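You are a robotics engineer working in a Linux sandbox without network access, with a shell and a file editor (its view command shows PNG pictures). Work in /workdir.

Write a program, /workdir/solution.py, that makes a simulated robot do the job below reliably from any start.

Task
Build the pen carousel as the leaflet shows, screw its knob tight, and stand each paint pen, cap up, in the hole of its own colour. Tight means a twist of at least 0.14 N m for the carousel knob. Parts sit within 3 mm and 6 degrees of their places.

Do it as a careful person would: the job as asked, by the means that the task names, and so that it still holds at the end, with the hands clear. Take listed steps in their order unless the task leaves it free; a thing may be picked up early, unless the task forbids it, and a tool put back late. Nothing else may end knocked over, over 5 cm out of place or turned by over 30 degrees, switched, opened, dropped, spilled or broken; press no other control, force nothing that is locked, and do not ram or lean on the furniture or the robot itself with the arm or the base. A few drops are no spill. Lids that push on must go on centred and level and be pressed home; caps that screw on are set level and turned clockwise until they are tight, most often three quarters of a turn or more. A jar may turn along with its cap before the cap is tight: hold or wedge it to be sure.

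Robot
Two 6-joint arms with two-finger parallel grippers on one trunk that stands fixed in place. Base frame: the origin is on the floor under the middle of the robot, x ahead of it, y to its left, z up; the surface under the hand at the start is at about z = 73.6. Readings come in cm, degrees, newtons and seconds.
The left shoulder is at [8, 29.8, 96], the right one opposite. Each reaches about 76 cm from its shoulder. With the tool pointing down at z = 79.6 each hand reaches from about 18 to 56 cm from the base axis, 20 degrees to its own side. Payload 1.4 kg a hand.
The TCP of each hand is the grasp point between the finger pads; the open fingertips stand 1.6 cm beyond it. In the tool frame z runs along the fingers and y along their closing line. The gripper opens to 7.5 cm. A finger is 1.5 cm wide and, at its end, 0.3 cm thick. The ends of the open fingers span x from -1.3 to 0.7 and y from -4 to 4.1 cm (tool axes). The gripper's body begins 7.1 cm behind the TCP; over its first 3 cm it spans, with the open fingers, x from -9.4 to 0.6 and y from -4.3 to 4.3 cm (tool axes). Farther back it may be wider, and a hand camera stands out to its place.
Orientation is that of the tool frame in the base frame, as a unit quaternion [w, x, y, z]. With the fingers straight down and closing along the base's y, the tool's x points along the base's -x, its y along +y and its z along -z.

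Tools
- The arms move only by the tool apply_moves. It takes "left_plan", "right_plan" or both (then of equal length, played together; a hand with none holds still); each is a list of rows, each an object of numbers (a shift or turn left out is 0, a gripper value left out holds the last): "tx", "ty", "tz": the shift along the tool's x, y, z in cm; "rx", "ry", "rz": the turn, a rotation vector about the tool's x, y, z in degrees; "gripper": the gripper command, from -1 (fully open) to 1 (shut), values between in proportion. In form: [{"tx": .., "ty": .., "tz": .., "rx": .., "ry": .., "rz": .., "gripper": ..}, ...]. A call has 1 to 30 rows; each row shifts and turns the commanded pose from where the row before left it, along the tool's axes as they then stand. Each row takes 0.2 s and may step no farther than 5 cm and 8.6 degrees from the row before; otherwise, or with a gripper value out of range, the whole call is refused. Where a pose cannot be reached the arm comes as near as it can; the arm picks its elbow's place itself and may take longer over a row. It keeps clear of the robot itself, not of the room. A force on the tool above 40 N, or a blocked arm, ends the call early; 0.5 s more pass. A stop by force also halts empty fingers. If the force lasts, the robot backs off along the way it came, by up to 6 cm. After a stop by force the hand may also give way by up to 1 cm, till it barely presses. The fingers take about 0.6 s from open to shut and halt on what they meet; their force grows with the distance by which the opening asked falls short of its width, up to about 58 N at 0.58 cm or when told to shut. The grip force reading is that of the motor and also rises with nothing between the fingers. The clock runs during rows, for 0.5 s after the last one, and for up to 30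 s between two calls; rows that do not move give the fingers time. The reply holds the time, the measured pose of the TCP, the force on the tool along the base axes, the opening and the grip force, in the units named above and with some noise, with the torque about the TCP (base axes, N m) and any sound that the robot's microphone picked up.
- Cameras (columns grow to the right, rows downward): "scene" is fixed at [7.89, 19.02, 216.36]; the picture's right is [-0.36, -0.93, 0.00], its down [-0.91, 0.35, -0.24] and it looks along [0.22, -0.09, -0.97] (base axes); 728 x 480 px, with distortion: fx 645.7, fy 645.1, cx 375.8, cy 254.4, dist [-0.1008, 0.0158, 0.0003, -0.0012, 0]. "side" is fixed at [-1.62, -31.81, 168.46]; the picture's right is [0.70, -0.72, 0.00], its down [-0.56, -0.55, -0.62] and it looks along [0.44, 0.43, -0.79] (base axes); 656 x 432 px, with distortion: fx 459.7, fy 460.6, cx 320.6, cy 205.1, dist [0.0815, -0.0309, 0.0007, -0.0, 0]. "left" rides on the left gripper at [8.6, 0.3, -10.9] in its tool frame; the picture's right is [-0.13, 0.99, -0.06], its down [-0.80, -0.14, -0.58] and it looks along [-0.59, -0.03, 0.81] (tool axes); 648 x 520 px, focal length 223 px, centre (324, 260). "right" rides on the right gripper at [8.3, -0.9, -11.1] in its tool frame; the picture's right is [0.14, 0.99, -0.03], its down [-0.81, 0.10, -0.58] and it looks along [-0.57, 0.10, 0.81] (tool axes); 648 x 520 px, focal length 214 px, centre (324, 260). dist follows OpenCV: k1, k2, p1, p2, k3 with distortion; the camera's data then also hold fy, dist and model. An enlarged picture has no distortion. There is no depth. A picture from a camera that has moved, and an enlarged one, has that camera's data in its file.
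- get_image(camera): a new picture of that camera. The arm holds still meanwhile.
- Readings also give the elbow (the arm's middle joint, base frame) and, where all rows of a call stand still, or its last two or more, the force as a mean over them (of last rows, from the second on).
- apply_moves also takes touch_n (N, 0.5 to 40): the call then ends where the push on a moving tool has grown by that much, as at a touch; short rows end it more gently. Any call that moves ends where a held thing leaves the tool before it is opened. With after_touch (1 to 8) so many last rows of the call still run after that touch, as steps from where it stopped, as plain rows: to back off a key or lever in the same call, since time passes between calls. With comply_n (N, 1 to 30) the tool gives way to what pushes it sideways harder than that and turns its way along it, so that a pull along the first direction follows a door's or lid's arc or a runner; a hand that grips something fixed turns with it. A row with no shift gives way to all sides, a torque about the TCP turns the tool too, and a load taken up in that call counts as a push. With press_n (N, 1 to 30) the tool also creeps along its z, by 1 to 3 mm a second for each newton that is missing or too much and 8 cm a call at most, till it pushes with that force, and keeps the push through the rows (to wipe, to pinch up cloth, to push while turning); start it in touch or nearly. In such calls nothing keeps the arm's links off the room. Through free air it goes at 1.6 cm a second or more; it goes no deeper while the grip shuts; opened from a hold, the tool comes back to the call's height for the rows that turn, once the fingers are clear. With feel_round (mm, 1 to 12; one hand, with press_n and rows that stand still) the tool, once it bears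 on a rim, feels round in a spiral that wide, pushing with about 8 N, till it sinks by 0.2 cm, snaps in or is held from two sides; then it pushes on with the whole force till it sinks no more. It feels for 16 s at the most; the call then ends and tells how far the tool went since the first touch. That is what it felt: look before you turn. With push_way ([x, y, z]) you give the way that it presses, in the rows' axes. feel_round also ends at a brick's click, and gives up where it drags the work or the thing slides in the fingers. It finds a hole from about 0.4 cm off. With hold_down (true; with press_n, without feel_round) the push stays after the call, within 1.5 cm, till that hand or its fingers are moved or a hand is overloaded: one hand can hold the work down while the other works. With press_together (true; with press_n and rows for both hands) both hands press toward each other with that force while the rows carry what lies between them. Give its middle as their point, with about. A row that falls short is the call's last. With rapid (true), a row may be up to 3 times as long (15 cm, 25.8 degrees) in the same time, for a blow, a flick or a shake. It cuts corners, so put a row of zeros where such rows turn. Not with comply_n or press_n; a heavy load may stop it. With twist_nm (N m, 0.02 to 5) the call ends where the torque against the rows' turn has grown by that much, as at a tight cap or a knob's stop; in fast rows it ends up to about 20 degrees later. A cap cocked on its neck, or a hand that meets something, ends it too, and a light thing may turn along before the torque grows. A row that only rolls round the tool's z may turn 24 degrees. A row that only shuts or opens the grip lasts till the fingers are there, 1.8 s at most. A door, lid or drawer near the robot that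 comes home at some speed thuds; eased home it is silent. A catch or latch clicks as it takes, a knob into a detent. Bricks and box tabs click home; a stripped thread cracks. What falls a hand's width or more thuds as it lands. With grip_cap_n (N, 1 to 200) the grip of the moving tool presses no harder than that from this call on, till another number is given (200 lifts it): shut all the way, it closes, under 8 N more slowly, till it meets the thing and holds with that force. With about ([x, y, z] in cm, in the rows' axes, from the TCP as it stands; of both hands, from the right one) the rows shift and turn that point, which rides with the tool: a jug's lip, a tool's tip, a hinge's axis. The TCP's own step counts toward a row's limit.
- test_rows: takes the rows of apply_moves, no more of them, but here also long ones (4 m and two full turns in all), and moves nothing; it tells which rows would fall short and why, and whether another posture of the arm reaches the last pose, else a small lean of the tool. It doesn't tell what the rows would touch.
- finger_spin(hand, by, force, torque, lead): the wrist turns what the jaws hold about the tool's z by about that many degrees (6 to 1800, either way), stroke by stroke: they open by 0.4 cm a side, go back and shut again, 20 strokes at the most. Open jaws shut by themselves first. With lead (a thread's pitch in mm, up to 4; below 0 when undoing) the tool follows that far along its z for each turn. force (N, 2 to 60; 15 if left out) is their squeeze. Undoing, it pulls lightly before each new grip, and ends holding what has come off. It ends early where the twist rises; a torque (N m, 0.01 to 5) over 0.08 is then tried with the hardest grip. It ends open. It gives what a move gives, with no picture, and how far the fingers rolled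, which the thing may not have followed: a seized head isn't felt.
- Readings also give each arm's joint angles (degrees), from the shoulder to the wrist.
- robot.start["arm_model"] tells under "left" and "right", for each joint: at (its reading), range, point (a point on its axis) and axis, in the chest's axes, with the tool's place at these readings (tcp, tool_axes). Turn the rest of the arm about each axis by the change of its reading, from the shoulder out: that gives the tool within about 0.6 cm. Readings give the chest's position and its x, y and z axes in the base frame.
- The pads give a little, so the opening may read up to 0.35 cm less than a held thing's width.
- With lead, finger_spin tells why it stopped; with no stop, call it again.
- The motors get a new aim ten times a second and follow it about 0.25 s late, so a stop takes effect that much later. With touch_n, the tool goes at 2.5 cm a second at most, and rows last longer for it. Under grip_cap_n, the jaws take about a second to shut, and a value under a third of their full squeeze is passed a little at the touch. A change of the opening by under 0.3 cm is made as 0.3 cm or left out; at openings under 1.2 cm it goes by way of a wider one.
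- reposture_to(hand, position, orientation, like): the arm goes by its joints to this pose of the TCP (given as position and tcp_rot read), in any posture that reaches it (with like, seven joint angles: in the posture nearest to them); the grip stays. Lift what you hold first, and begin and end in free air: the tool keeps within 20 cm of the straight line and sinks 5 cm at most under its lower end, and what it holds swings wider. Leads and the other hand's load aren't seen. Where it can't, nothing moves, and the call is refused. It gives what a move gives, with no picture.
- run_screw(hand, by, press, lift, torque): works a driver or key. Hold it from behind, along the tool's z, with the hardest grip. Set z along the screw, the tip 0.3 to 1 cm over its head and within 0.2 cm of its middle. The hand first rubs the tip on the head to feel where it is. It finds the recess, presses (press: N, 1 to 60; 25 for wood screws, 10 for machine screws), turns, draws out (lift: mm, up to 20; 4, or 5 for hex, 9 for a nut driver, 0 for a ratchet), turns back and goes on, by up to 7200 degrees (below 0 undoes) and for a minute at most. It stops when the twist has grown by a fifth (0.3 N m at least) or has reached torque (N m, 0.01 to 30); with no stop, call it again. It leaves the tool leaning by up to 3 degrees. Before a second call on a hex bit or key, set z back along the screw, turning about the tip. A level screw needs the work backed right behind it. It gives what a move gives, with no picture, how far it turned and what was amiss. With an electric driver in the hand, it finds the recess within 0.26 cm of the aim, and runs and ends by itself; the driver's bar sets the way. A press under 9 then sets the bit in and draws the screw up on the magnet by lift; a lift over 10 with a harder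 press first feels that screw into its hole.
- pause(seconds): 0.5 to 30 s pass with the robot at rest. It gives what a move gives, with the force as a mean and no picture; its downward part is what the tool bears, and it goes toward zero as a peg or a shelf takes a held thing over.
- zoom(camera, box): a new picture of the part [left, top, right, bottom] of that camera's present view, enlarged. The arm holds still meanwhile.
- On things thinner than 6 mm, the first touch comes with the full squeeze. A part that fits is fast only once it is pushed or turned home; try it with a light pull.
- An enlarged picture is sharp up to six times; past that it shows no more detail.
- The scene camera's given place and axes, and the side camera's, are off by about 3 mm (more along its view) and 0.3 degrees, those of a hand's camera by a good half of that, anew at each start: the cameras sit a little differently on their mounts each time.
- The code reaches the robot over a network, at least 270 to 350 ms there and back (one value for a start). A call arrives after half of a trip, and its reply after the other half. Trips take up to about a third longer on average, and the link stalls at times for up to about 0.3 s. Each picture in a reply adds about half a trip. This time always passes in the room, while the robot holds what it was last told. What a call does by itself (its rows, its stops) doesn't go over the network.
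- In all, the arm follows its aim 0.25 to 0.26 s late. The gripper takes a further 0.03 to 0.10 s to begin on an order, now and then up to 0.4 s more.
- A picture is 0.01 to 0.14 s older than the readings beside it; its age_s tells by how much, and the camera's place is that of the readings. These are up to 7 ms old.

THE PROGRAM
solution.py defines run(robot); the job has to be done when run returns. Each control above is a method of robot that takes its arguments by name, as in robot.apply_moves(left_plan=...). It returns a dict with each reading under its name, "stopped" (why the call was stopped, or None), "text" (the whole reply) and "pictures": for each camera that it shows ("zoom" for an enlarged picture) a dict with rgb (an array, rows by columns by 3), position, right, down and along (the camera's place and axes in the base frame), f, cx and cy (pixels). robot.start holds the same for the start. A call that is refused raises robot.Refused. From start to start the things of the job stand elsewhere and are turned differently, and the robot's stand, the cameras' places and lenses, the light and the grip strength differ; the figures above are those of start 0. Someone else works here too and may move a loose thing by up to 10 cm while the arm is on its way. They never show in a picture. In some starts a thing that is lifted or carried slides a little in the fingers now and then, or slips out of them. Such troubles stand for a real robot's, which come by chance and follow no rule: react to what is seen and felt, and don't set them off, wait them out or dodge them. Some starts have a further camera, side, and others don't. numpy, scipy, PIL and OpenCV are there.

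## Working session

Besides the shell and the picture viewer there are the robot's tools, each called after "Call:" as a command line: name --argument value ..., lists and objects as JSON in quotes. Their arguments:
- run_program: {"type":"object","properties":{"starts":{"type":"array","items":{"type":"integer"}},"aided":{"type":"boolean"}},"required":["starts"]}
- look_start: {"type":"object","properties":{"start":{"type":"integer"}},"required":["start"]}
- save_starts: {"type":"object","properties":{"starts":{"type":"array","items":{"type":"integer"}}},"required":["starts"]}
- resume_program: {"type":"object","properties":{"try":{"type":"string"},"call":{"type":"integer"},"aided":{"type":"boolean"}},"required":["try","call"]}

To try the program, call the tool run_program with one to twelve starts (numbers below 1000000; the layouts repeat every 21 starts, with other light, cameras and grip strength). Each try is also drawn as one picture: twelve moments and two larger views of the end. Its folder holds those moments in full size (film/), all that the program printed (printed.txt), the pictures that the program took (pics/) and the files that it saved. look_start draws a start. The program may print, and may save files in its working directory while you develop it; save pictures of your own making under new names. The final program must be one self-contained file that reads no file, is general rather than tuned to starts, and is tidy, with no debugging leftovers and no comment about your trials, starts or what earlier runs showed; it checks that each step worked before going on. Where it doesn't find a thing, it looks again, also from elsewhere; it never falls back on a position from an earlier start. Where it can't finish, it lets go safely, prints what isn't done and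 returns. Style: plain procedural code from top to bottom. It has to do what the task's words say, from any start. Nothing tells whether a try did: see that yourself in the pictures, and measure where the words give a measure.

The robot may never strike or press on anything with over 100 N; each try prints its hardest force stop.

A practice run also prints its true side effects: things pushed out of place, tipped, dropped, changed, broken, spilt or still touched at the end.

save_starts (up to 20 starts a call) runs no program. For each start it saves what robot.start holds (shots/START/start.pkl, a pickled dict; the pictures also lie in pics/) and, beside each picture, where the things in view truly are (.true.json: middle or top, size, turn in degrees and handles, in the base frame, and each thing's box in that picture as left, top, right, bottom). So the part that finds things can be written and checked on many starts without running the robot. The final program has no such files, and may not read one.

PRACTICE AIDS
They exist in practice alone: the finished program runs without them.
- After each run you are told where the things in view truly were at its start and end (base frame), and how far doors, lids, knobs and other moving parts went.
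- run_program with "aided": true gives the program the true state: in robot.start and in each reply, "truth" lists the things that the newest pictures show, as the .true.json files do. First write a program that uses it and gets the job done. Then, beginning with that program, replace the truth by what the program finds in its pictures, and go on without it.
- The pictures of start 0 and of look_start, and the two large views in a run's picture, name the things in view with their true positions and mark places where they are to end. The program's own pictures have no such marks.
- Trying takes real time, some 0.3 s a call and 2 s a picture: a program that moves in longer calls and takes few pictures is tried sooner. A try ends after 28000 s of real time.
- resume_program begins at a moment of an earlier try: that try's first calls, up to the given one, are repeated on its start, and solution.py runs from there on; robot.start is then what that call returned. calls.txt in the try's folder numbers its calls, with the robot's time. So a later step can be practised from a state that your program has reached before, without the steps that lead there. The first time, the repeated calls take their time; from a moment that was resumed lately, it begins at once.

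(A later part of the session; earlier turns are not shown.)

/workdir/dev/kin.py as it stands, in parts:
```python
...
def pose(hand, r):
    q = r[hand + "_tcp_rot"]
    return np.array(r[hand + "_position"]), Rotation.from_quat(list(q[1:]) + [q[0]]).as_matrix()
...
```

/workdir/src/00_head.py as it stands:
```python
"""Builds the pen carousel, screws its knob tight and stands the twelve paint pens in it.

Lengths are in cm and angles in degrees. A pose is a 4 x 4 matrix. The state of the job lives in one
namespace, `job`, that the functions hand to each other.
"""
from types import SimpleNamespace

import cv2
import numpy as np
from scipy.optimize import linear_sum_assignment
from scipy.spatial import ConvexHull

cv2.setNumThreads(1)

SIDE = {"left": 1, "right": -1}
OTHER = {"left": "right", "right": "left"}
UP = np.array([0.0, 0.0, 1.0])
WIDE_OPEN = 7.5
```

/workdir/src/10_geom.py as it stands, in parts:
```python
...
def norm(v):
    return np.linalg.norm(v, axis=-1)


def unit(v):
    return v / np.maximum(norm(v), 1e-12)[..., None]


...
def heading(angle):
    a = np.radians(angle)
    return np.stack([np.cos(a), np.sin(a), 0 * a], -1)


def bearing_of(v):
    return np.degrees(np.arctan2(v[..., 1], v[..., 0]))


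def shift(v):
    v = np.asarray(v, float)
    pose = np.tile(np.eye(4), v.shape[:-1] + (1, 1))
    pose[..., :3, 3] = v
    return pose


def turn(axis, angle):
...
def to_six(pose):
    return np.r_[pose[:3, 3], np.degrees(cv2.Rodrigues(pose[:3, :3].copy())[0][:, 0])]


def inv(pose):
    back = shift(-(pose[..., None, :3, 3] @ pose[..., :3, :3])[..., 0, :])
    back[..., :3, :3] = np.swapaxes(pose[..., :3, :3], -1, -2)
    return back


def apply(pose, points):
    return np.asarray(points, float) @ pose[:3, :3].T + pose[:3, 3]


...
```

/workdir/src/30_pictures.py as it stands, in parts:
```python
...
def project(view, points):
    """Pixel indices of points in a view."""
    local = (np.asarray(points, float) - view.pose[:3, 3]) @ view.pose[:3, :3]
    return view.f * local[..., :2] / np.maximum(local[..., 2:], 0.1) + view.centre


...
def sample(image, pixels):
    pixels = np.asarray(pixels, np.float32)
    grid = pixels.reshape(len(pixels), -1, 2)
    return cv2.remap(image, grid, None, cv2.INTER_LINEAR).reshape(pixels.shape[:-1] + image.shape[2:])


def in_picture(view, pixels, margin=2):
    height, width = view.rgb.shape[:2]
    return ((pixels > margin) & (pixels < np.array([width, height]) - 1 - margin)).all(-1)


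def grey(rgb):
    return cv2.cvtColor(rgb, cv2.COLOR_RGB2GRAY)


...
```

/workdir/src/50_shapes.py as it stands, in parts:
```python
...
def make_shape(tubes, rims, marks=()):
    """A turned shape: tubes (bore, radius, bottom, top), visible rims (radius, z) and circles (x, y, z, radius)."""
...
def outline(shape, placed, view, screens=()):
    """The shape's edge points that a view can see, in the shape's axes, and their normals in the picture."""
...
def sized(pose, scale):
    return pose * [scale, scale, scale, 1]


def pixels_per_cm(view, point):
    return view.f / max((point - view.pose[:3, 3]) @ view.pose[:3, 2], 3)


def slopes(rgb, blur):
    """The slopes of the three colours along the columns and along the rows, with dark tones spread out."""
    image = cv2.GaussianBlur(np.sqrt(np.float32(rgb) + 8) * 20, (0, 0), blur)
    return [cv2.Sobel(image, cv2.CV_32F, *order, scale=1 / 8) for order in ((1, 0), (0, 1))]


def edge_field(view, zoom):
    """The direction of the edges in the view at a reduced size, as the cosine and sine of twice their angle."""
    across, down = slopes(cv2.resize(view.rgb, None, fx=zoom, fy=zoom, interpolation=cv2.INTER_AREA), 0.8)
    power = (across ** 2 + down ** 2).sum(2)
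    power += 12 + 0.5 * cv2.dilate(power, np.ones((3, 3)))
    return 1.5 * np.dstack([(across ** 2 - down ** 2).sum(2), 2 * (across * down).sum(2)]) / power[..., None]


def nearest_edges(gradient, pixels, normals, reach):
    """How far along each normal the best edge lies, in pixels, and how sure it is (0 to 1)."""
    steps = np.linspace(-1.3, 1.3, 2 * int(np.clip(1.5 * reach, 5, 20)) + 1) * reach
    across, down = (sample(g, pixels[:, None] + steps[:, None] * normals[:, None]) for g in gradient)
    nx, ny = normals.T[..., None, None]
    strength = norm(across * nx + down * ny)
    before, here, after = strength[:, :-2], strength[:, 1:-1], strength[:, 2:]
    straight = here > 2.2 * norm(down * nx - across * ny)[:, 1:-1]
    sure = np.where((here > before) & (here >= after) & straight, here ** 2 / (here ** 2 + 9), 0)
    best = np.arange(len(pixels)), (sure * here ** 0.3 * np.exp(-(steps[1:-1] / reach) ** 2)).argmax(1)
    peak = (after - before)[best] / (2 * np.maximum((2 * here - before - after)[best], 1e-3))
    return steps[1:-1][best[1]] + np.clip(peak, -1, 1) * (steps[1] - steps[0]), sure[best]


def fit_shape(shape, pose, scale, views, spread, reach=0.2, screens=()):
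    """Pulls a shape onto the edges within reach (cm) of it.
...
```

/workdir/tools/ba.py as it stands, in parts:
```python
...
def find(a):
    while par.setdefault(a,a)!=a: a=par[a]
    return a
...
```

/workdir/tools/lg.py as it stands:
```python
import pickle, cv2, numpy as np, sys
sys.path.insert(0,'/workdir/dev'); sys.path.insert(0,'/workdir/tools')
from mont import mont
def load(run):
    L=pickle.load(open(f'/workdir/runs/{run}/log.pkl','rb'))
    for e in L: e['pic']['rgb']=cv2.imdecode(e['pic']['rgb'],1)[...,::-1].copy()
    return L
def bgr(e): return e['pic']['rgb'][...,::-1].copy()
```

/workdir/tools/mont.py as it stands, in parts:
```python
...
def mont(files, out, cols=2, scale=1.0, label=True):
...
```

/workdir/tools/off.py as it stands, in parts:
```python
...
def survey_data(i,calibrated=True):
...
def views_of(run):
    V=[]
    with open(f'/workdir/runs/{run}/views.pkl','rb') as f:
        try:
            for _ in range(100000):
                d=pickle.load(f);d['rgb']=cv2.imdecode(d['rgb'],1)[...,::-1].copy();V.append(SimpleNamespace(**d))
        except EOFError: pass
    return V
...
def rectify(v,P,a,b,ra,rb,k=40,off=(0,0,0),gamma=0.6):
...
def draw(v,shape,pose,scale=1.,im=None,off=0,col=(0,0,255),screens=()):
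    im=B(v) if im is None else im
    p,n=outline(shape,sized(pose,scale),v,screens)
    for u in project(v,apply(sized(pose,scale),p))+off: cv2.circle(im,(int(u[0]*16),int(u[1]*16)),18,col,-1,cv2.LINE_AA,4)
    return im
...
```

```bash
cd /workdir; cat > src/55_parts.py <<'E'


# ---------------------------------------------------------------- the parts, at their nominal size

COLOURS = ["red", "orange", "yellow", "green", "teal", "blue", "purple", "pink", "brown", "black", "grey", "white"]
HOLES = 5.8 * heading(-30.0 * np.arange(12)) + 1.5 * UP
BORE = 0.55


def ring_shape(radius, height, *rims):
    return make_shape([(BORE, radius, 0, height)], [(r, z) for r in (radius, BORE + 0.1) for z in (0, height)] + list(rims))


SHAPES = {
    "base": make_shape([(0, 5.5, 0, 1.0), (0, 0.5, 1.0, 14.2), (0, 0.3, 14.2, 15.3)], [(5.5, 0), (5.5, 1.0), (0.5, 1.0), (0.5, 14.1), (0.28, 15.3)]),
    "thrust bearing": ring_shape(1.5, 1.0, (1.5, 0.7), (1.5, 0.3)),
    "pen tray": make_shape([(BORE, 7.0, 0, 0.4), (6.8, 7.2, 0, 1.0), (BORE, 1.2, 0.4, 2.2)],
                           [(7.2, 0), (7.2, 1.0), (6.8, 1.0), (1.2, 0.4), (1.2, 2.2), (BORE, 2.1)]),
    "short spacer": ring_shape(1.0, 1.6),
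    "colour wheel": make_shape([(BORE, 7.3, 0, 1.5), (BORE, 1.3, 1.5, 2.8)], [(7.3, 0), (7.3, 1.5), (1.3, 2.8), (BORE, 2.7)],
                               [(*hole, radius) for hole in HOLES for radius in (0.8, 1.25)]),
    "long spacer": ring_shape(1.0, 2.6),
    "nib dish": make_shape([(BORE, 2.5, 0, 0.3), (2.45, 2.7, 0, 1.2), (BORE, 0.95, 0.3, 1.6)],
                           [(2.7, 0), (2.7, 1.2), (2.45, 1.2), (0.95, 1.6), (BORE + 0.1, 1.6)]),
    "brass collar": ring_shape(0.9, 1.0),
    "knob": make_shape([(0, 1.5, 0, 1.7), (0, 1.25, 1.7, 2.0)], [(1.5, 0.1), (1.5, 1.7), (1.25, 2.0)]),
    "pen": make_shape([(0, 0.6, 0, 13.5)], [(0.6, 13.5), (0.6, 12.5), (0.6, 9.8)]),
}
E
cd tools; cat > dims.py <<'E'
from off import *
V=views_of('010_start0');T=pickle.load(open('/workdir/runs/010_start0/job.pkl','rb'))['T']
P={n:np.r_[np.array(t['centre'][:2])+[-.15,.25],74.5] for n,t in T.items()}
P['base']=np.array([46.33,10.8,74.55]);P['knob']=np.array([29.15,-18.5,74.7]);P['pen']=P['purple paint pen']+[0,0,.3]
ims=[]
for n in sys.argv[1:] or SHAPES:
    sh=SHAPES[n];pose=shift(P[n])
    if n=='colour wheel': pose=pose@turn('z',-58)
    close=[v for v in V if v.tag==n or (n=='base' and v.tag=='top') or (n=='pen' and v.tag=='purple paint pen')]
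    far=[v for v in V if v.tag=='cal' and in_picture(v,project(v,P[n]),30) and pixels_per_cm(v,P[n])>7 and (norm(v.pose[:3,3]-P[n])<42 or v.camera=='scene')]
    vs=close+far
    f=fit_shape(sh,pose,1.,vs,[.3,.3,.3,.5,.5,5*(n=='colour wheel'),0.0],0.25)
    g=fit_shape(sh,f.pose,1.,vs,[.3,.3,.3,.5,.5,5*(n=='colour wheel'),0.05],0.1)
    print(n,to_six(f.pose),f.found[:len(close)],len(far),'scale %.3f'%g.scale)
    # per-rim suggestion
    G=[slopes(v.rgb,1.) for v in vs];R={}
    for v,gr,off in zip(vs,G,f.offsets):
        p,nm=outline(sh,f.pose,v)
        if len(p)<8: continue
        d=pixels_per_cm(v,P[n]);u=project(v,apply(f.pose,p));miss,sure=nearest_edges(gr,u+off,nm,max(.12*d,1.6))
        c=np.zeros_like(p)
        if n=='colour wheel':
            k=norm(p[:,None]-HOLES).argmin(1);r=norm(p[:,:2]);m=(r>4)&(r<7.2);c[m]=HOLES[k[m]]*[1,1,0]
        rad=unit((p-c)*[1,1,0]);r=norm((p-c)[:,:2])
        J=np.stack([((project(v,apply(f.pose,p+1e-3*w))-u)*nm).sum(1)*1e3 for w in (rad,UP)],1)
        onrim=norm(p[:,None]-sh.points).min(1)<1e-9
        for i in range(len(p)): R.setdefault((round(r[i],2),round(p[i,2],2) if onrim[i] else -1),[]).append(np.r_[J[i]/d,miss[i]/d,sure[i],min(d/30,1)])
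    for k,a in sorted(R.items()):
        a=np.array(a);w=a[:,3]*a[:,4]**2;x=np.zeros(2)
        for it in range(10):
            ww=w/(1+((a[:,2]-a[:,:2]@x)/.02)**2);x=np.linalg.solve(a[:,:2].T*ww@a[:,:2]+.05*np.eye(2),a[:,:2].T*ww@a[:,2])
        print('   ',np.array(k),'->',np.array(k)+x,'share %.2f'%(ww.sum()/(a[:,4]**2).sum()))
    ims+=[draw(v,sh,f.pose,off=o) for v,o in zip(close,f.offsets)][:3] if n!='base' else [draw(close[i],sh,f.pose,off=f.offsets[i]) for i in (1,4,7)]
mont(ims,'../v/a.png',6 if len(ims)>12 else 3,0.5 if len(ims)>12 else .9)
E
timeout 200 python3 dims.py
```

```text
base [46.39 10.74 74.24  0.26  0.53 -0.  ] [0.64 0.69 0.53 0.71 0.61 0.56 0.   0.46 0.43] 8 scale 0.992
    [ 0.28 15.3 ] -> [ 0.28 15.32] share 0.16
    [ 0.3 -1. ] -> [ 0.29 -1.  ] share 0.32
    [ 0.5 -1. ] -> [ 0.5 -1. ] share 0.67
    [0.5 1. ] -> [0.47 1.05] share 0.04
    [ 0.5 14.1] -> [ 0.5  14.14] share 0.14
    [ 5.5 -1. ] -> [ 5.5 -1. ] share 0.48
    [5.5 0. ] -> [5.5  0.18] share 0.21
    [5.5 1. ] -> [5.49 1.  ] share 0.62
thrust bearing [34.96 16.43 74.67  0.26  0.8   0.  ] [0.7  0.47 0.38] 7 scale 0.999
    [0.65 0.  ] -> [0.65 0.  ] share 0.00
    [0.65 1.  ] -> [0.66 1.01] share 0.61
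    [ 1.5 -1. ] -> [ 1.48 -1.  ] share 0.33
    [1.5 0. ] -> [1.51 0.04] share 0.32
    [1.5 0.3] -> [1.5  0.38] share 0.49
    [1.5 0.7] -> [1.51 0.68] share 0.49
    [1.5 1. ] -> [1.49 1.  ] share 0.71
pen tray [51.68 28.3  74.54  0.2   0.29  0.  ] [0.39 0.39 0.4 ] 4 scale 0.993
    [0.55 2.1 ] -> [0.52 2.11] share 0.47
    [ 1.2 -1. ] -> [ 1.3 -1. ] share 0.21
    [1.2 0.4] -> [1.32 0.56] share 0.34
    [1.2 2.2] -> [1.31 2.2 ] share 0.12
    [6.8 1. ] -> [6.81 1.02] share 0.47
    [ 7.2 -1. ] -> [ 7.16 -1.  ] share 0.39
    [7.2 0. ] -> [ 7.18 -0.02] share 0.31
    [7.2 1. ] -> [7.16 0.96] share 0.36
short spacer [34.13 11.94 74.62 -0.06  0.03 -0.  ] [] 5 scale 0.955
    [0.65 0.  ] -> [ 0.63 -0.01] share 0.17
    [0.65 1.6 ] -> [0.57 1.54] share 0.36
    [ 1. -1.] -> [ 1. -1.] share 0.43
    [1. 0.] -> [0.99 0.1 ] share 0.37
    [1.  1.6] -> [0.98 1.54] share 0.38
colour wheel [ 47.6   -5.74  74.48  -0.1    0.58 -55.95] [0.6  0.61 0.61] 4 scale 0.992
    [0.55 2.7 ] -> [0.53 2.56] share 0.74
    [0.8 1.5] -> [0.83 1.52] share 0.45
    [1.25 1.5 ] -> [1.26 1.49] share 0.62
    [ 1.3 -1. ] -> [ 1.35 -1.  ] share 0.28
    [1.3 2.8] -> [1.34 2.68] share 0.36
    [ 7.3 -1. ] -> [ 7.28 -1.  ] share 0.56
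    [7.3 0. ] -> [ 7.28 -0.  ] share 0.58
    [7.3 1.5] -> [7.29 1.39] share 0.62
long spacer [34.15 21.14 74.62  0.26  0.21 -0.  ] [0.78 0.48 0.44] 5 scale 0.969
    [0.65 2.6 ] -> [0.65 2.63] share 0.64
    [ 1. -1.] -> [ 0.98 -1.  ] share 0.66
    [1. 0.] -> [0.99 0.06] share 0.46
    [1.  2.6] -> [0.99 2.58] share 0.63
nib dish [29.64 28.   74.36  0.07  0.33  0.  ] [0.22 0.27 0.25] 3 scale 0.986
    [0.65 1.6 ] -> [0.6  1.62] share 0.25
    [ 0.95 -1.  ] -> [ 0.95 -1.  ] share 0.46
    [0.95 1.6 ] -> [0.98 1.6 ] share 0.13
    [2.45 1.2 ] -> [2.4  1.23] share 0.33
    [ 2.5 -1. ] -> [ 2.45 -1.  ] share 0.11
    [ 2.7 -1. ] -> [ 2.65 -1.  ] share 0.31
    [2.7 0. ] -> [2.68 0.  ] share 0.10
    [2.7 1.2] -> [2.69 1.18] share 0.33
brass collar [33.1   5.75 74.64  0.1   0.15  0.  ] [0.55 0.5  0.33] 6 scale 0.964
    [0.65 0.  ] -> [0.66 0.01] share 0.21
    [0.65 1.  ] -> [0.65 1.03] share 0.48
    [ 0.9 -1. ] -> [ 0.87 -1.  ] share 0.40
    [0.9 0. ] -> [0.89 0.03] share 0.46
    [0.9 1. ] -> [0.88 0.97] share 0.54
knob [ 29.38 -18.39  74.62  -0.56   0.5    0.  ] [0.3  0.41 0.43] 2 scale 0.976
    [ 1.25 -1.  ] -> [ 1.17 -1.  ] share 0.39
    [1.25 2.  ] -> [1.21 2.01] share 0.56
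    [ 1.5 -1. ] -> [ 1.48 -1.  ] share 0.68
    [1.5 0.1] -> [1.47 0.08] share 0.23
    [1.5 1.7] -> [1.5 1.7] share 0.35
pen [50.45 43.47 74.97  0.38  0.25  0.  ] [0.54 0.52 0.58] 3 scale 1.029
    [ 0.6 -1. ] -> [ 0.61 -1.  ] share 0.41
    [0.6 9.8] -> [0.64 9.81] share 0.33
    [ 0.6 12.5] -> [ 0.6  12.51] share 0.57
    [ 0.6 13.5] -> [ 0.59 13.62] share 0.23
```

View /workdir/v/a.png

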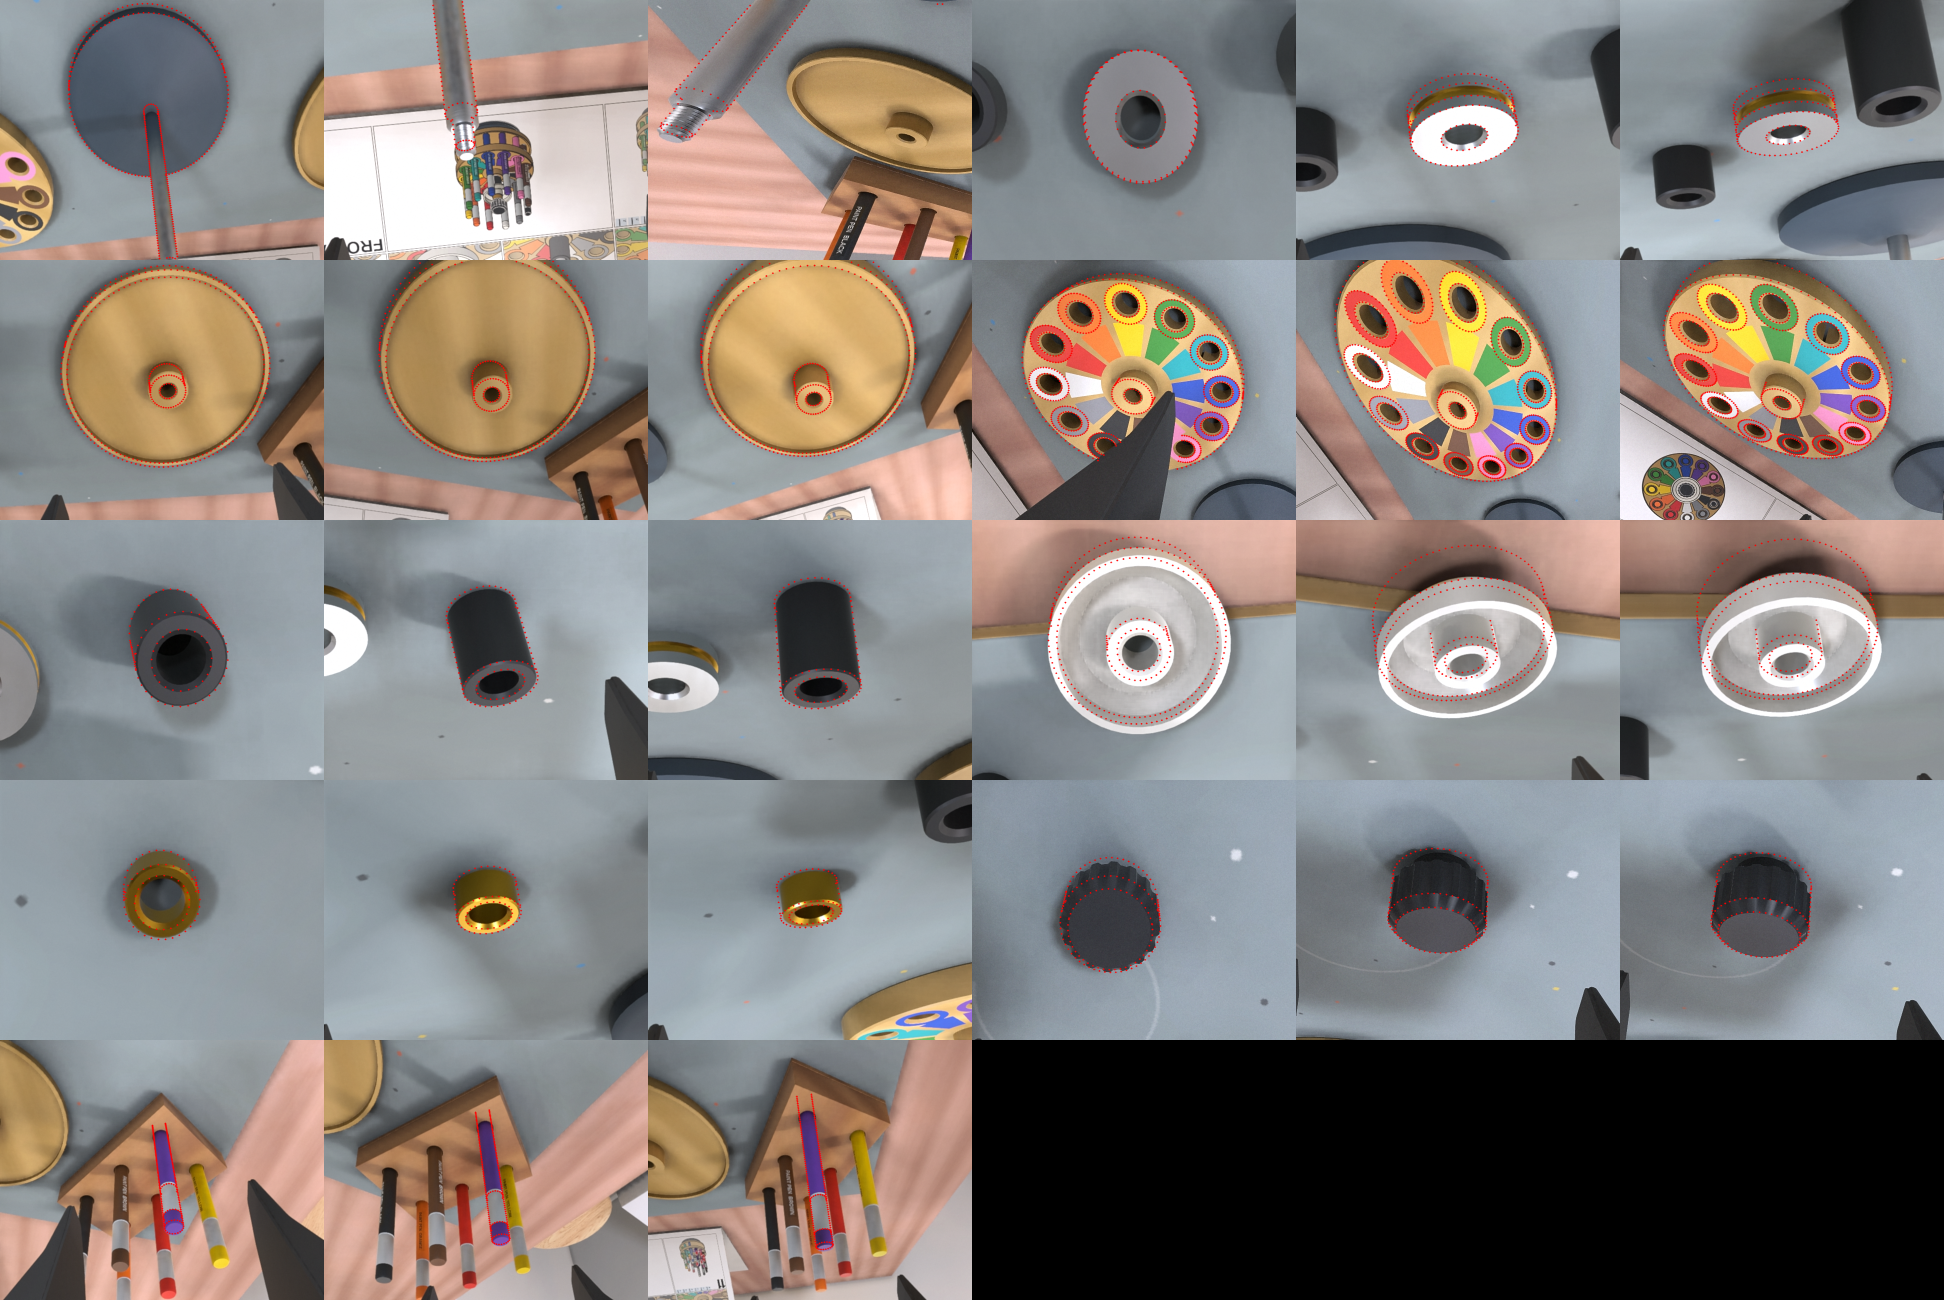

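```bash
cd /workdir; python3 - <<'E'
p='src/55_parts.py';s=open(p).read()
s=s[:s.index('SHAPES = {')].replace('+ 1.5 * UP','+ 1.4 * UP')+'''SHAPES = {
    "base": make_shape([(0, 5.5, 0, 0.8), (0, 0.5, 0.8, 14.2), (0, 0.3, 14.2, 15.3)], [(5.5, 0), (5.5, 0.8), (0.27, 15.3)]),
    "thrust bearing": ring_shape(1.5, 1.0, (1.5, 0.68), (1.5, 0.35)),
    "pen tray": make_shape([(BORE, 7.2, 0, 0.5), (6.8, 7.2, 0.5, 1.0), (BORE, 1.3, 0.5, 2.2)],
                           [(7.2, 0), (7.2, 1.0), (6.8, 1.0), (6.8, 0.5), (1.3, 0.5), (1.3, 2.2), (0.53, 2.1)]),
    "short spacer": ring_shape(1.0, 1.6),
    "colour wheel": make_shape([(BORE, 7.3, 0, 1.4), (BORE, 1.4, 1.4, 2.8)], [(7.3, 0), (7.3, 1.4), (1.4, 1.4), (1.4, 2.8), (0.53, 2.7)],
                               [(*hole, radius) for hole in HOLES for radius in (0.85, 1.27)]),
    "long spacer": ring_shape(1.0, 2.6),
    "nib dish": make_shape([(BORE, 1.8, 0, 0.6), (2.42, 2.7, 0.6, 1.6), (BORE, 1.0, 0.6, 1.6)],
                           [(2.7, 0.6), (2.7, 1.6), (2.42, 1.6), (1.0, 1.6), (BORE + 0.1, 1.6)]),
    "brass collar": ring_shape(0.9, 1.0),
    "knob": make_shape([(0, 1.5, 0, 1.7), (0, 1.2, 1.7, 2.0)], [(1.47, 0.1), (1.47, 1.7), (1.2, 2.0)]),
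    "pen": make_shape([(0, 0.6, 0, 13.5)], [(0.58, 13.5), (0.6, 12.4), (0.6, 9.6)]),
}
'''
open(p,'w').write(s)
p='tools/dims.py';s=open(p).read()
s=s.replace("    ims+=[draw","""    if n in ('base','nib dish','knob','pen','colour wheel'):
        for i in dict(base=(4,7,8),pen=(1,)).get(n,(2,)):
            v=close[i];v.centre=v.centre+f.offsets[i];Q=f.pose@turn('z',90+bearing_of(apply(inv(f.pose),v.pose[:3,3])))
            ims.append(rectify(v,Q,0,2,*dict(base=((-2,2),(12,16),150),pen=((-3,3),(8,14),100)).get(n,((-3,3),(-2,4),100)),gamma=.8))
            v.centre=v.centre-f.offsets[i]
        if n in ('nib dish','colour wheel'): ims.append(draw(v,sh,f.pose,off=f.offsets[i]))
    continue
    ims+=[draw""").replace(".9)",".8)")
open(p,'w').write(s)
E
cd tools; timeout 200 python3 dims.py base 'nib dish' 'colour wheel' knob pen 'pen tray'
```

```text
base [46.39 10.73 74.44  0.25  0.54 -0.  ] [0.75 0.73 0.57 0.78 0.71 0.7  0.   0.47 0.51] 8 scale 0.992
    [ 0.27 15.3 ] -> [ 0.3  15.33] share 0.22
    [ 0.3 -1. ] -> [ 0.29 -1.  ] share 0.39
    [ 0.5 -1. ] -> [ 0.5 -1. ] share 0.67
    [ 5.5 -1. ] -> [ 5.5 -1. ] share 0.44
    [5.5 0. ] -> [5.51 0.17] share 0.51
    [5.5 0.8] -> [5.49 0.8 ] share 0.61
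nib dish [29.62 28.01 74.63  0.11  1.11  0.  ] [0.79 0.73 0.68] 3 scale 0.985
    [0.65 1.6 ] -> [0.65 1.6 ] share 0.61
    [ 1. -1.] -> [ 1. -1.] share 0.75
    [1.  1.6] -> [1.  1.6] share 0.80
    [ 1.8 -1. ] -> [ 1.82 -1.  ] share 0.38
    [2.42 1.6 ] -> [2.42 1.6 ] share 0.81
    [ 2.7 -1. ] -> [ 2.68 -1.  ] share 0.72
    [2.7 0.6] -> [2.67 0.72] share 0.43
    [2.7 1.6] -> [2.69 1.6 ] share 0.81
colour wheel [ 47.59  -5.72  74.53  -0.2    0.63 -55.91] [0.69 0.71 0.68] 4 scale 0.992
    [0.53 2.7 ] -> [0.61 2.64] share 0.27
    [0.85 1.4 ] -> [0.84 1.42] share 0.49
    [1.27 1.4 ] -> [1.27 1.4 ] share 0.64
    [ 1.4 -1. ] -> [ 1.38 -1.  ] share 0.33
    [1.4 1.4] -> [1.4  1.38] share 0.73
    [1.4 2.8] -> [1.43 2.83] share 0.12
    [ 7.3 -1. ] -> [ 7.29 -1.  ] share 0.57
    [7.3 0. ] -> [ 7.29 -0.1 ] share 0.60
    [7.3 1.4] -> [7.3 1.3] share 0.64
knob [ 29.35 -18.4   74.69   0.27   0.07   0.  ] [0.4  0.51 0.51] 2 scale 0.989
    [ 1.2 -1. ] -> [ 1.17 -1.  ] share 0.50
    [1.2 2. ] -> [1.2 2. ] share 0.68
    [1.47 0.1 ] -> [1.45 0.08] share 0.22
    [1.47 1.7 ] -> [1.49 1.7 ] share 0.37
    [ 1.5 -1. ] -> [ 1.48 -1.  ] share 0.66
pen [50.48 43.48 75.09  0.52  0.04 -0.  ] [0.56 0.53 0.61] 3 scale 1.027
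    [ 0.58 13.5 ] -> [ 0.53 13.55] share 0.44
    [ 0.6 -1. ] -> [ 0.61 -1.  ] share 0.43
    [0.6 9.6] -> [0.63 9.64] share 0.29
    [ 0.6 12.4] -> [ 0.61 12.39] share 0.50
pen tray [51.62 28.3  74.6   0.23  0.38 -0.  ] [0.46 0.45 0.46] 4 scale 0.997
    [0.53 2.1 ] -> [0.52 2.07] share 0.66
    [ 1.3 -1. ] -> [ 1.34 -1.  ] share 0.30
    [1.3 0.5] -> [1.38 0.6 ] share 0.54
    [1.3 2.2] -> [1.37 2.12] share 0.35
    [6.8 0.5] -> [6.79 0.58] share 0.57
    [6.8 1. ] -> [6.81 0.99] share 0.58
    [ 7.2 -1. ] -> [ 7.13 -1.  ] share 0.36
    [7.2 0. ] -> [ 7.17 -0.01] share 0.29
    [7.2 1. ] -> [7.12 0.95] share 0.53
```

View /workdir/v/a.png

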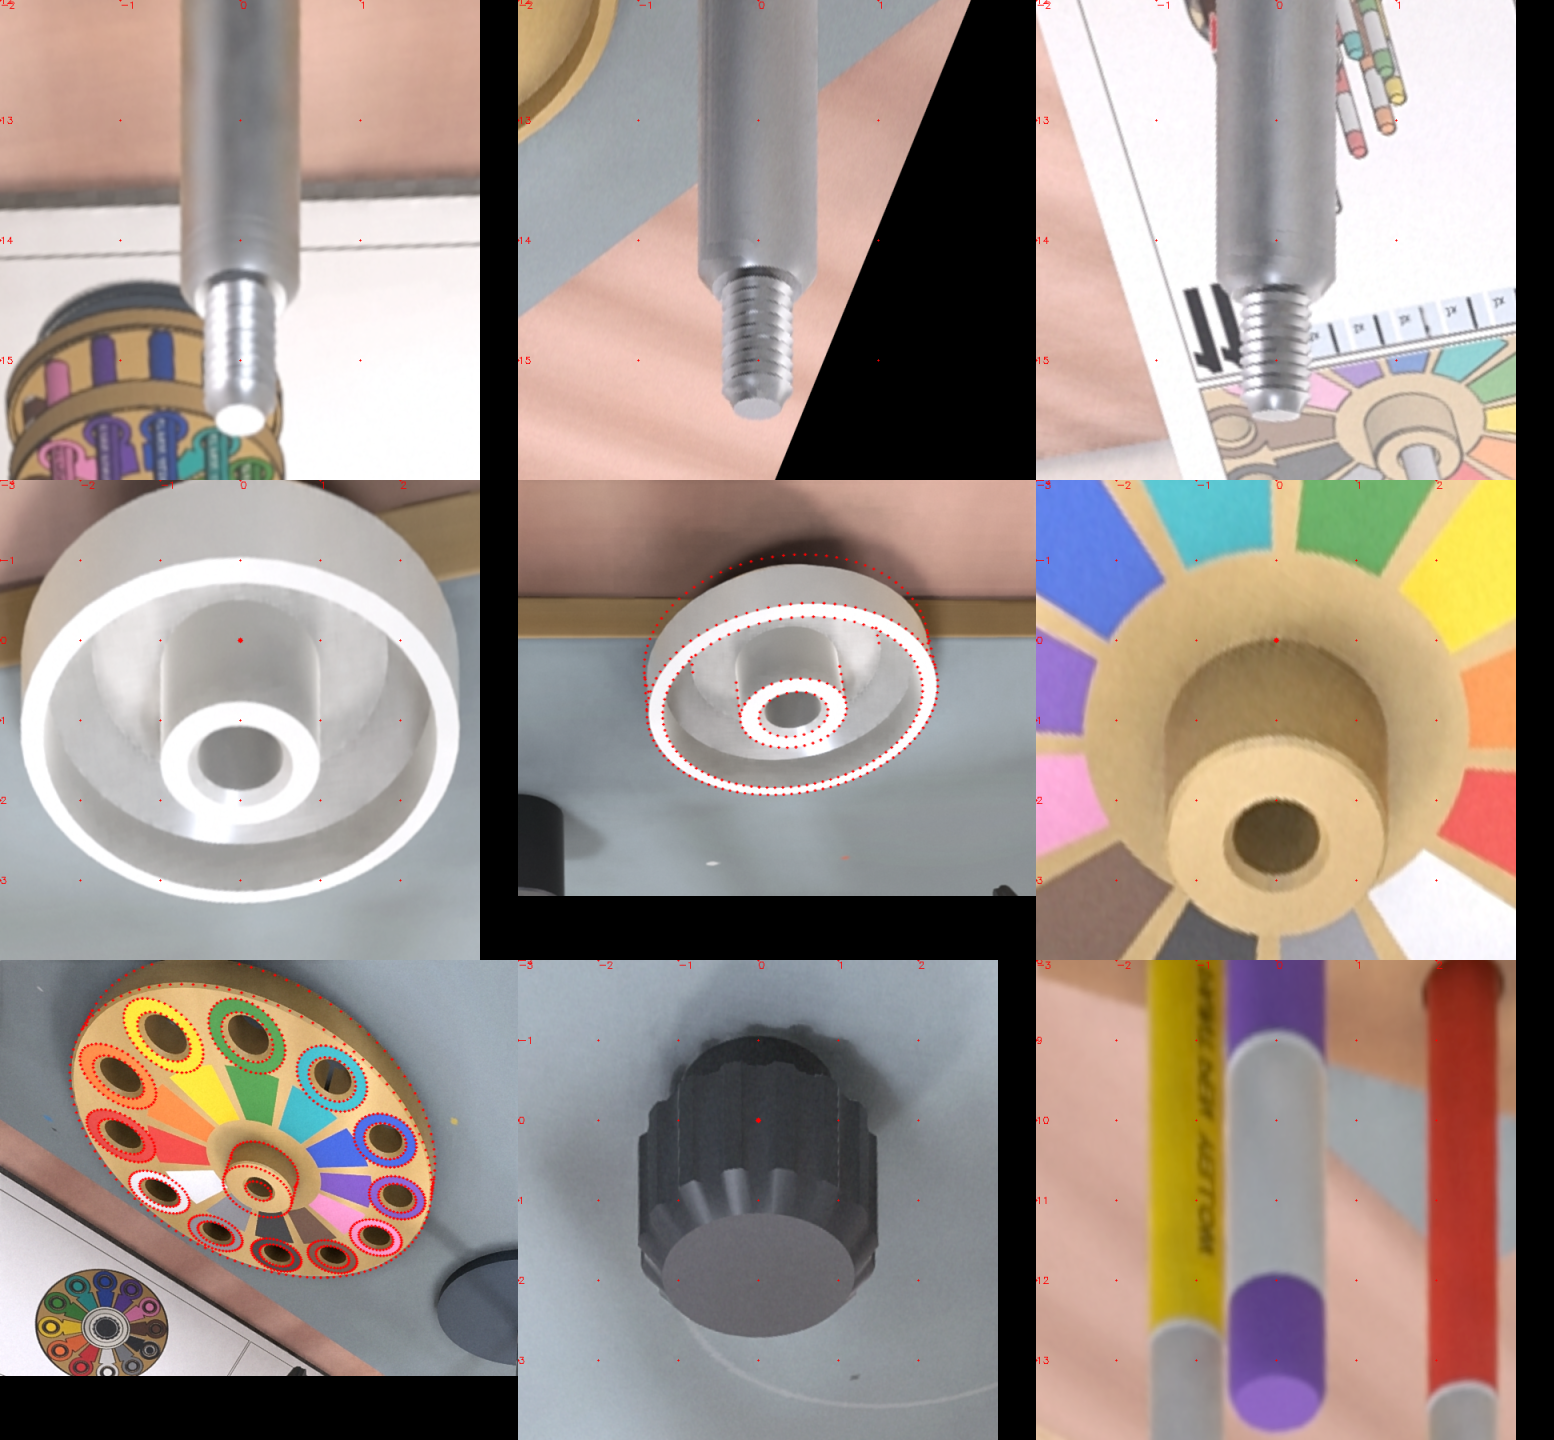

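```bash
cd /workdir; python3 - <<'E'
p='src/55_parts.py';s=open(p).read()
s=s[:s.index('SHAPES = {')]+'''SHAPES = {
    "base": make_shape([(0, 5.5, 0, 0.6), (0, 0.5, 0.6, 14.1), (0, 0.29, 14.1, 15.25)], [(5.5, 0), (5.5, 0.6), (0.2, 15.25)]),
    "thrust bearing": ring_shape(1.5, 1.0, (1.5, 0.68), (1.5, 0.35)),
    "pen tray": make_shape([(BORE, 7.2, 0, 0.6), (6.8, 7.2, 0.6, 1.0), (BORE, 1.4, 0.6, 2.2)],
                           [(7.2, 0), (7.14, 1.0), (6.8, 1.0), (6.8, 0.6), (1.4, 0.6), (1.38, 2.17), (0.53, 2.1)]),
    "short spacer": ring_shape(1.0, 1.6),
    "colour wheel": make_shape([(BORE, 7.3, 0, 1.4), (BORE, 1.4, 1.4, 2.8)],
                               [(7.3, 0), (7.3, 1.33), (2.4, 1.4), (1.4, 1.4), (1.38, 2.77), (0.53, 2.68)],
                               [(*hole, radius) for hole in HOLES for radius in (0.85, 1.27)]),
    "long spacer": ring_shape(1.0, 2.6),
    "nib dish": make_shape([(BORE, 1.0, 0, 1.6), (2.42, 2.7, 0.8, 1.6)],
                           [(2.7, 0.8), (2.7, 1.6), (2.42, 1.6), (1.0, 1.6), (BORE + 0.1, 1.6)]),
    "brass collar": ring_shape(0.9, 1.0),
    "knob": make_shape([(0, 1.0, 0, 0.4), (0, 1.49, 0.4, 1.7), (0, 1.2, 1.7, 2.0)], [(1.0, 0), (1.46, 0.4), (1.46, 1.7), (1.2, 2.0)]),
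    "pen": make_shape([(0, 0.6, 0, 13.5)], [(0.58, 0), (0.6, 9.5), (0.6, 12.3), (0.56, 13.5)]),
}
'''
open(p,'w').write(s)
p='src/50_shapes.py';s=open(p).read()
s=s.replace('''def nearest_edges(''','''def search_shape(shape, pose, scale, views, spread, screens=()):
    """Tries poses within twice the spread of a guess; gives the one that best follows the edges, and its score."""
    middle = apply(pose, UP * scale * shape.height / 2)
    outlines = [outline(shape, sized(pose, scale), view, screens) for view in views]
    best, span = np.zeros((1, 6)), 2 * np.array(spread[:6])
    for count, grain in ((1500, 0.22), (500, 0.12), (300, 0.07)):
        tries = RANDOM.choice(best, count) + span * RANDOM.uniform(-1, 1, (count, 6))
        moves = shift(middle + tries[:, :3]) @ turn("x", tries[:, 3]) @ turn("y", tries[:, 4]) @ turn("z", tries[:, 5]) @ shift(-middle)
        placed, scores = np.float32(moves @ sized(pose, scale)), np.zeros(count)
        for view, (points, normals) in zip(views, outlines):
            if len(points) < 8:
                continue
            some = np.s_[::len(points) // 160 + 1]
            zoom = min(1, 1 / (grain * pixels_per_cm(view, middle)))
            lens = np.c_[zoom * view.f * np.eye(3)[:, :2], np.r_[zoom * (view.centre + 0.5) - 0.5, 1]] @ inv(view.pose)[:3]
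            spots = np.float32(np.c_[points, np.ones(len(points))][some]) @ (np.float32(lens) @ placed).transpose(0, 2, 1)
            nx, ny = normals[some].T
            agreement = sample(edge_field(view, zoom), spots[..., :2] / spots[..., 2:]).reshape(count, -1)
            scores += agreement @ np.float32(np.c_[nx ** 2 - ny ** 2, 2 * nx * ny]).ravel() / max(len(nx), 30) / len(views)
        best, span = tries[np.argsort(-scores)[:12]], span / 4
    return moves[scores.argmax()] @ pose, scores.max()


def nearest_edges(''')
s+='''

def locate(shape, guesses, scale, views, spread, screens=()):
    """Searches round each guessed pose and fits the shape at the best find."""
    pose, score = max((search_shape(shape, guess, scale, views, spread, screens) for guess in guesses), key=lambda found: found[1])
    fit = fit_shape(shape, pose, scale, views, spread, 0.15, screens)
    fit.score = score
    return fit
'''
open(p,'w').write(s)
p='src/00_head.py';s=open(p).read()
s+='RANDOM = np.random.default_rng(0)\n';open(p,'w').write(s)
E
cd tools; cat > tips.py <<'E'
from off import *
import os
if not os.path.exists('../v/tips.pkl'):
    D=[]
    for i in range(21,41):
        job,V,T=survey_data(i)
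        for h in SIDE:
            vs=[v for v in V if v.camera==h and v.tag=='cal']
            g=np.sort([grey(v.rgb) for v in vs],0)[-5:].mean(0).astype(np.uint8)
            D.append(SimpleNamespace(rgb=np.dstack([g]*3),f=vs[0].f,centre=vs[0].centre,pose=job.mount[h],hands=[]))
    pickle.dump(D,open('../v/tips.pkl','wb'))
D=pickle.load(open('../v/tips.pkl','rb'))
LINE=np.array([(0.35,1.45,-3),(0.35,0.9,-1.3),(0.35,0.65,0),(0.35,0.3,1.35),(0.35,0,1.45),(-0.9,0,1.45),(-3.6,0,-1.5)])
def shape(L):
    k=np.linspace(.15,.85,6)[:,None,None];p=(L[:-1]+k*np.diff(L,axis=0)).reshape(-1,3)+[0,3.75,0];t=np.tile(unit(np.diff(L,axis=0)),(6,1))
    return SimpleNamespace(points=np.r_[p,p*[1,-1,1]],tangents=np.r_[t,t*[1,-1,1]],tubes=np.zeros((0,4)),height=0)
free=[(0,1),(1,1),(2,1),(3,1),(3,2),(4,2),(5,0),(5,1),(6,1)]
for it in range(8):
    sh=shape(LINE);X=[];A=[];b=[];W=[];F=[]
    for v in D:
        f=locate(sh,[np.eye(4)],1.,[v],[.25,.25,.3,.2,.2,.2,0]);X.append(np.r_[to_six(f.pose),f.found]);F.append(f)
        p,n=outline(sh,f.pose,v);u=project(v,apply(f.pose,p));m,s=nearest_edges(slopes(v.rgb,1.),u+f.offsets[0],n,3)
        J=[]
        for ij in free:
            L=LINE.copy();L[ij]+=1e-3;J.append(((project(v,apply(f.pose,shape(L).points))-u)*n).sum(1)*1e3)
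        A.append(np.array(J).T);b.append(m+((u+f.offsets[0]-project(v,p))*n).sum(1));W.append(s)
    A=np.vstack(A);b=np.concatenate(b);W=np.concatenate(W);d=np.linalg.solve(A.T*W@A+np.eye(len(free)),A.T*W@b)
    for ij,x in zip(free,d): LINE[ij]+=x
    X=np.array(X);print(X.mean(0),X.std(0),X[:,6].min())
print(LINE.round(2).tolist())
ims=[]
for v,f in list(zip(D,F))[:6]:
    c=project(v,np.zeros(3)).astype(int);w=SimpleNamespace(**vars(v));w.rgb=cv2.resize(v.rgb[c[1]-40:c[1]+70,c[0]-110:c[0]+110],None,fx=4,fy=4);w.f=v.f*4;w.centre=(v.centre-c+[110,40]+.5)*4-.5
    ims.append(draw(w,sh,f.pose,off=4*f.offsets[0]))
mont(ims,'../v/a.png',2,.8)
E
timeout 500 python3 tips.py
```

```text
[ 0.13 -0.04  0.04 -0.05  0.11 -0.04  0.64] [0.18 0.11 0.2  0.2  0.19 0.2  0.04] 0.5529803545615392
[ 0.01 -0.04  0.   -0.02 -0.22 -0.    0.89] [0.18 0.12 0.2  0.21 0.18 0.2  0.01] 0.840852856185613
[-0.   -0.04  0.01  0.05 -0.21  0.03  0.83] [0.18 0.12 0.2  0.21 0.17 0.2  0.01] 0.8046763375433884
[-0.   -0.04  0.    0.01 -0.24  0.04  0.78] [0.18 0.12 0.2  0.21 0.17 0.23 0.01] 0.7564258363713141
[ 0.   -0.04 -0.01 -0.02 -0.16 -0.01  0.78] [0.18 0.11 0.2  0.22 0.18 0.22 0.01] 0.7627579524439736
[ 0.   -0.04 -0.   -0.04 -0.15 -0.03  0.78] [0.18 0.12 0.2  0.19 0.19 0.25 0.01] 0.7635868231035797
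[ 0.   -0.04 -0.    0.02 -0.13  0.03  0.78] [0.18 0.12 0.2  0.25 0.18 0.21 0.02] 0.7558638495811345
[ 0.   -0.04 -0.   -0.03 -0.13 -0.03  0.78] [0.18 0.11 0.19 0.22 0.19 0.23 0.01] 0.7600215489314883
[[0.35, 1.75, -3.0], [0.35, 0.98, -1.3], [0.35, 0.65, 0.0], [0.35, 0.26, 2.72], [0.35, 0.0, 1.44], [-0.44, -0.04, 1.45], [-3.6, 0.15, -1.5]]
```

View /workdir/v/a.png

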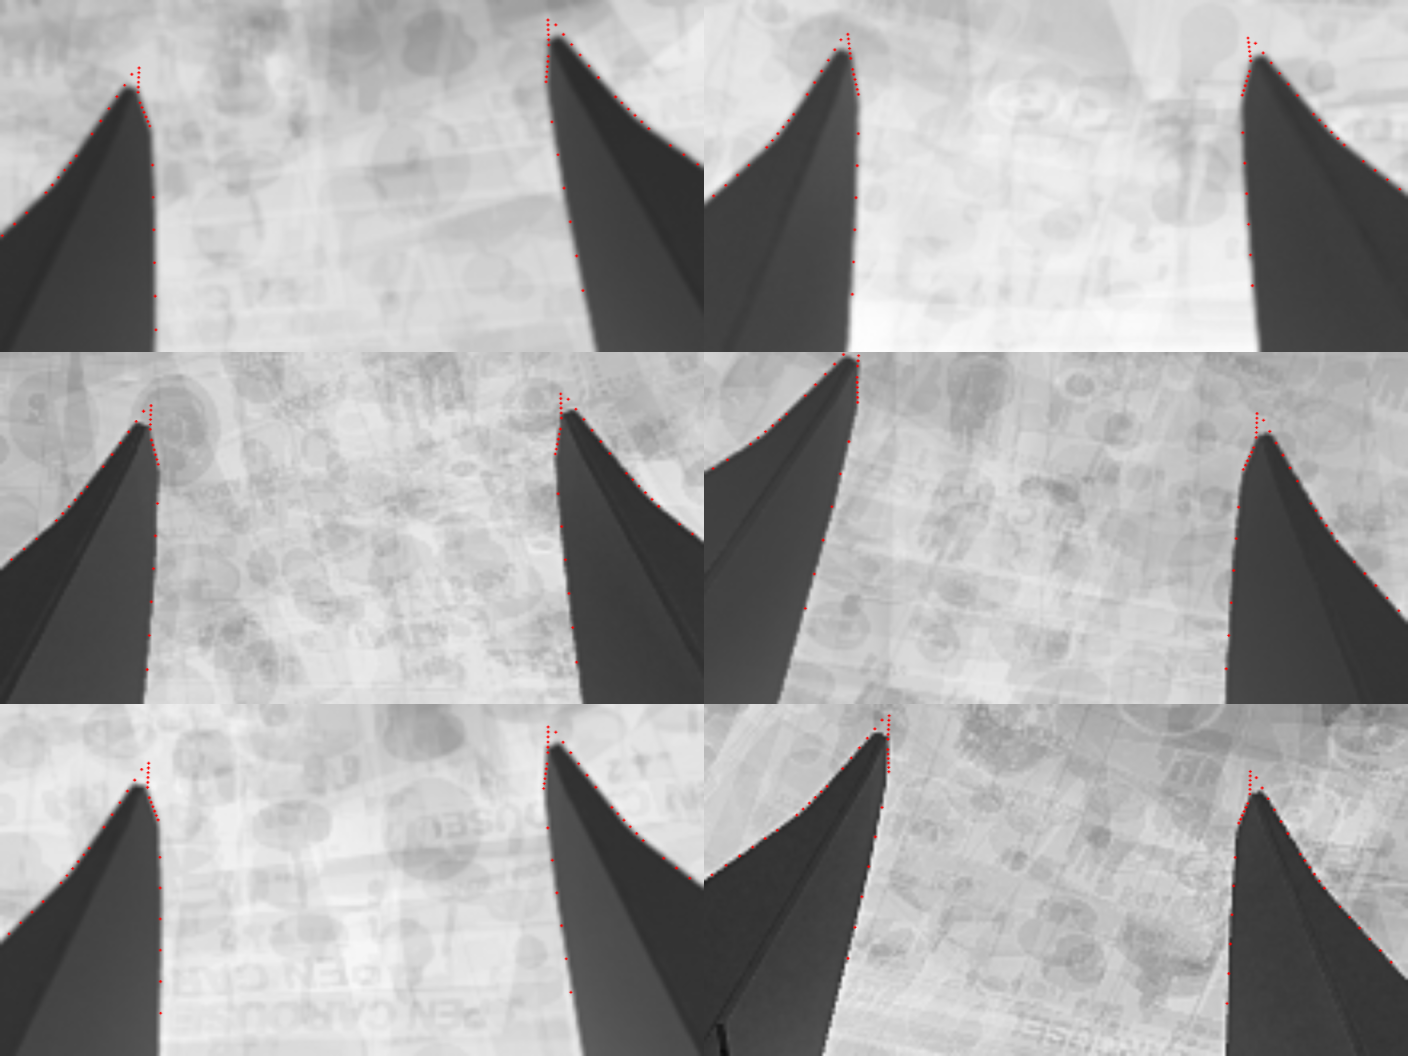

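```bash
cd /workdir/tools; sed -i 's/^def shape(L):/def shape(L):\n    L[3,2]=L[4,2]/; s/(3,1),(3,2),(4,2),(5,0),(5,1)/(3,1),(4,2),(4,1),(5,1)/; s/range(8)/range(5)/' tips.py; timeout 500 python3 tips.py
```

```text
[ 0.11 -0.04  0.08 -0.01  0.04 -0.01  0.68] [0.18 0.12 0.2  0.21 0.21 0.2  0.04] 0.5804531947860652
[ 0.02 -0.04 -0.01  0.01 -0.01  0.04  0.91] [0.18 0.12 0.2  0.21 0.2  0.17 0.01] 0.8731068197732416
[ 0.01 -0.04 -0.   -0.01  0.07 -0.04  0.91] [0.18 0.12 0.2  0.18 0.18 0.2  0.01] 0.8891513068509328
[ 0.01 -0.04 -0.   -0.01 -0.03  0.03  0.91] [0.18 0.12 0.2  0.22 0.22 0.17 0.01] 0.8944221597831983
[ 0.01 -0.04 -0.   -0.02  0.06 -0.03  0.91] [0.18 0.12 0.2  0.2  0.2  0.21 0.01] 0.8963143191509764
[[0.35, 1.75, -3.0], [0.35, 0.98, -1.3], [0.35, 0.66, 0.0], [0.35, 0.37, 1.81], [0.35, 0.08, 1.81], [-0.9, 0.02, 1.45], [-3.6, 0.17, -1.5]]
```

```bash
cd /workdir/tools; sed -i 's/(0.35,/(0.6,/g; s/,-1.3)/,-1.6)/; s/0.65,0)/0.65,-0.3)/; s/1.45,-3)/1.6,-3.2)/' tips.py; timeout 500 python3 tips.py | tail -2; cd ..; ls runs/010_start0/pics | sed -n '1,12p'; head -5 runs/010_start0/calls.txt; ls runs/010_start0/pics | tail -2
```

```text
[ 0.   -0.04  0.    0.01  0.04 -0.01  0.91] [0.18 0.11 0.2  0.2  0.2  0.21 0.01] 0.8882787737570026
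[[0.6, 1.55, -3.2], [0.6, 0.83, -1.6], [0.6, 0.52, -0.3], [0.6, 0.24, 1.4], [0.6, -0.05, 1.4], [-0.9, 0.02, 1.45], [-3.6, 0.17, -1.5]]
000_left.json
000_left.png
000_right.json
000_right.png
000_scene.json
000_scene.png
000_side.json
000_side.png
002_scene.json
002_scene.png
003_zoom.json
003_zoom.png
1 3.7 s apply_moves
2 4.1 s get_image
3 4.7 s zoom
4 5.2 s zoom
5 5.7 s zoom
199_zoom.json
199_zoom.png
```

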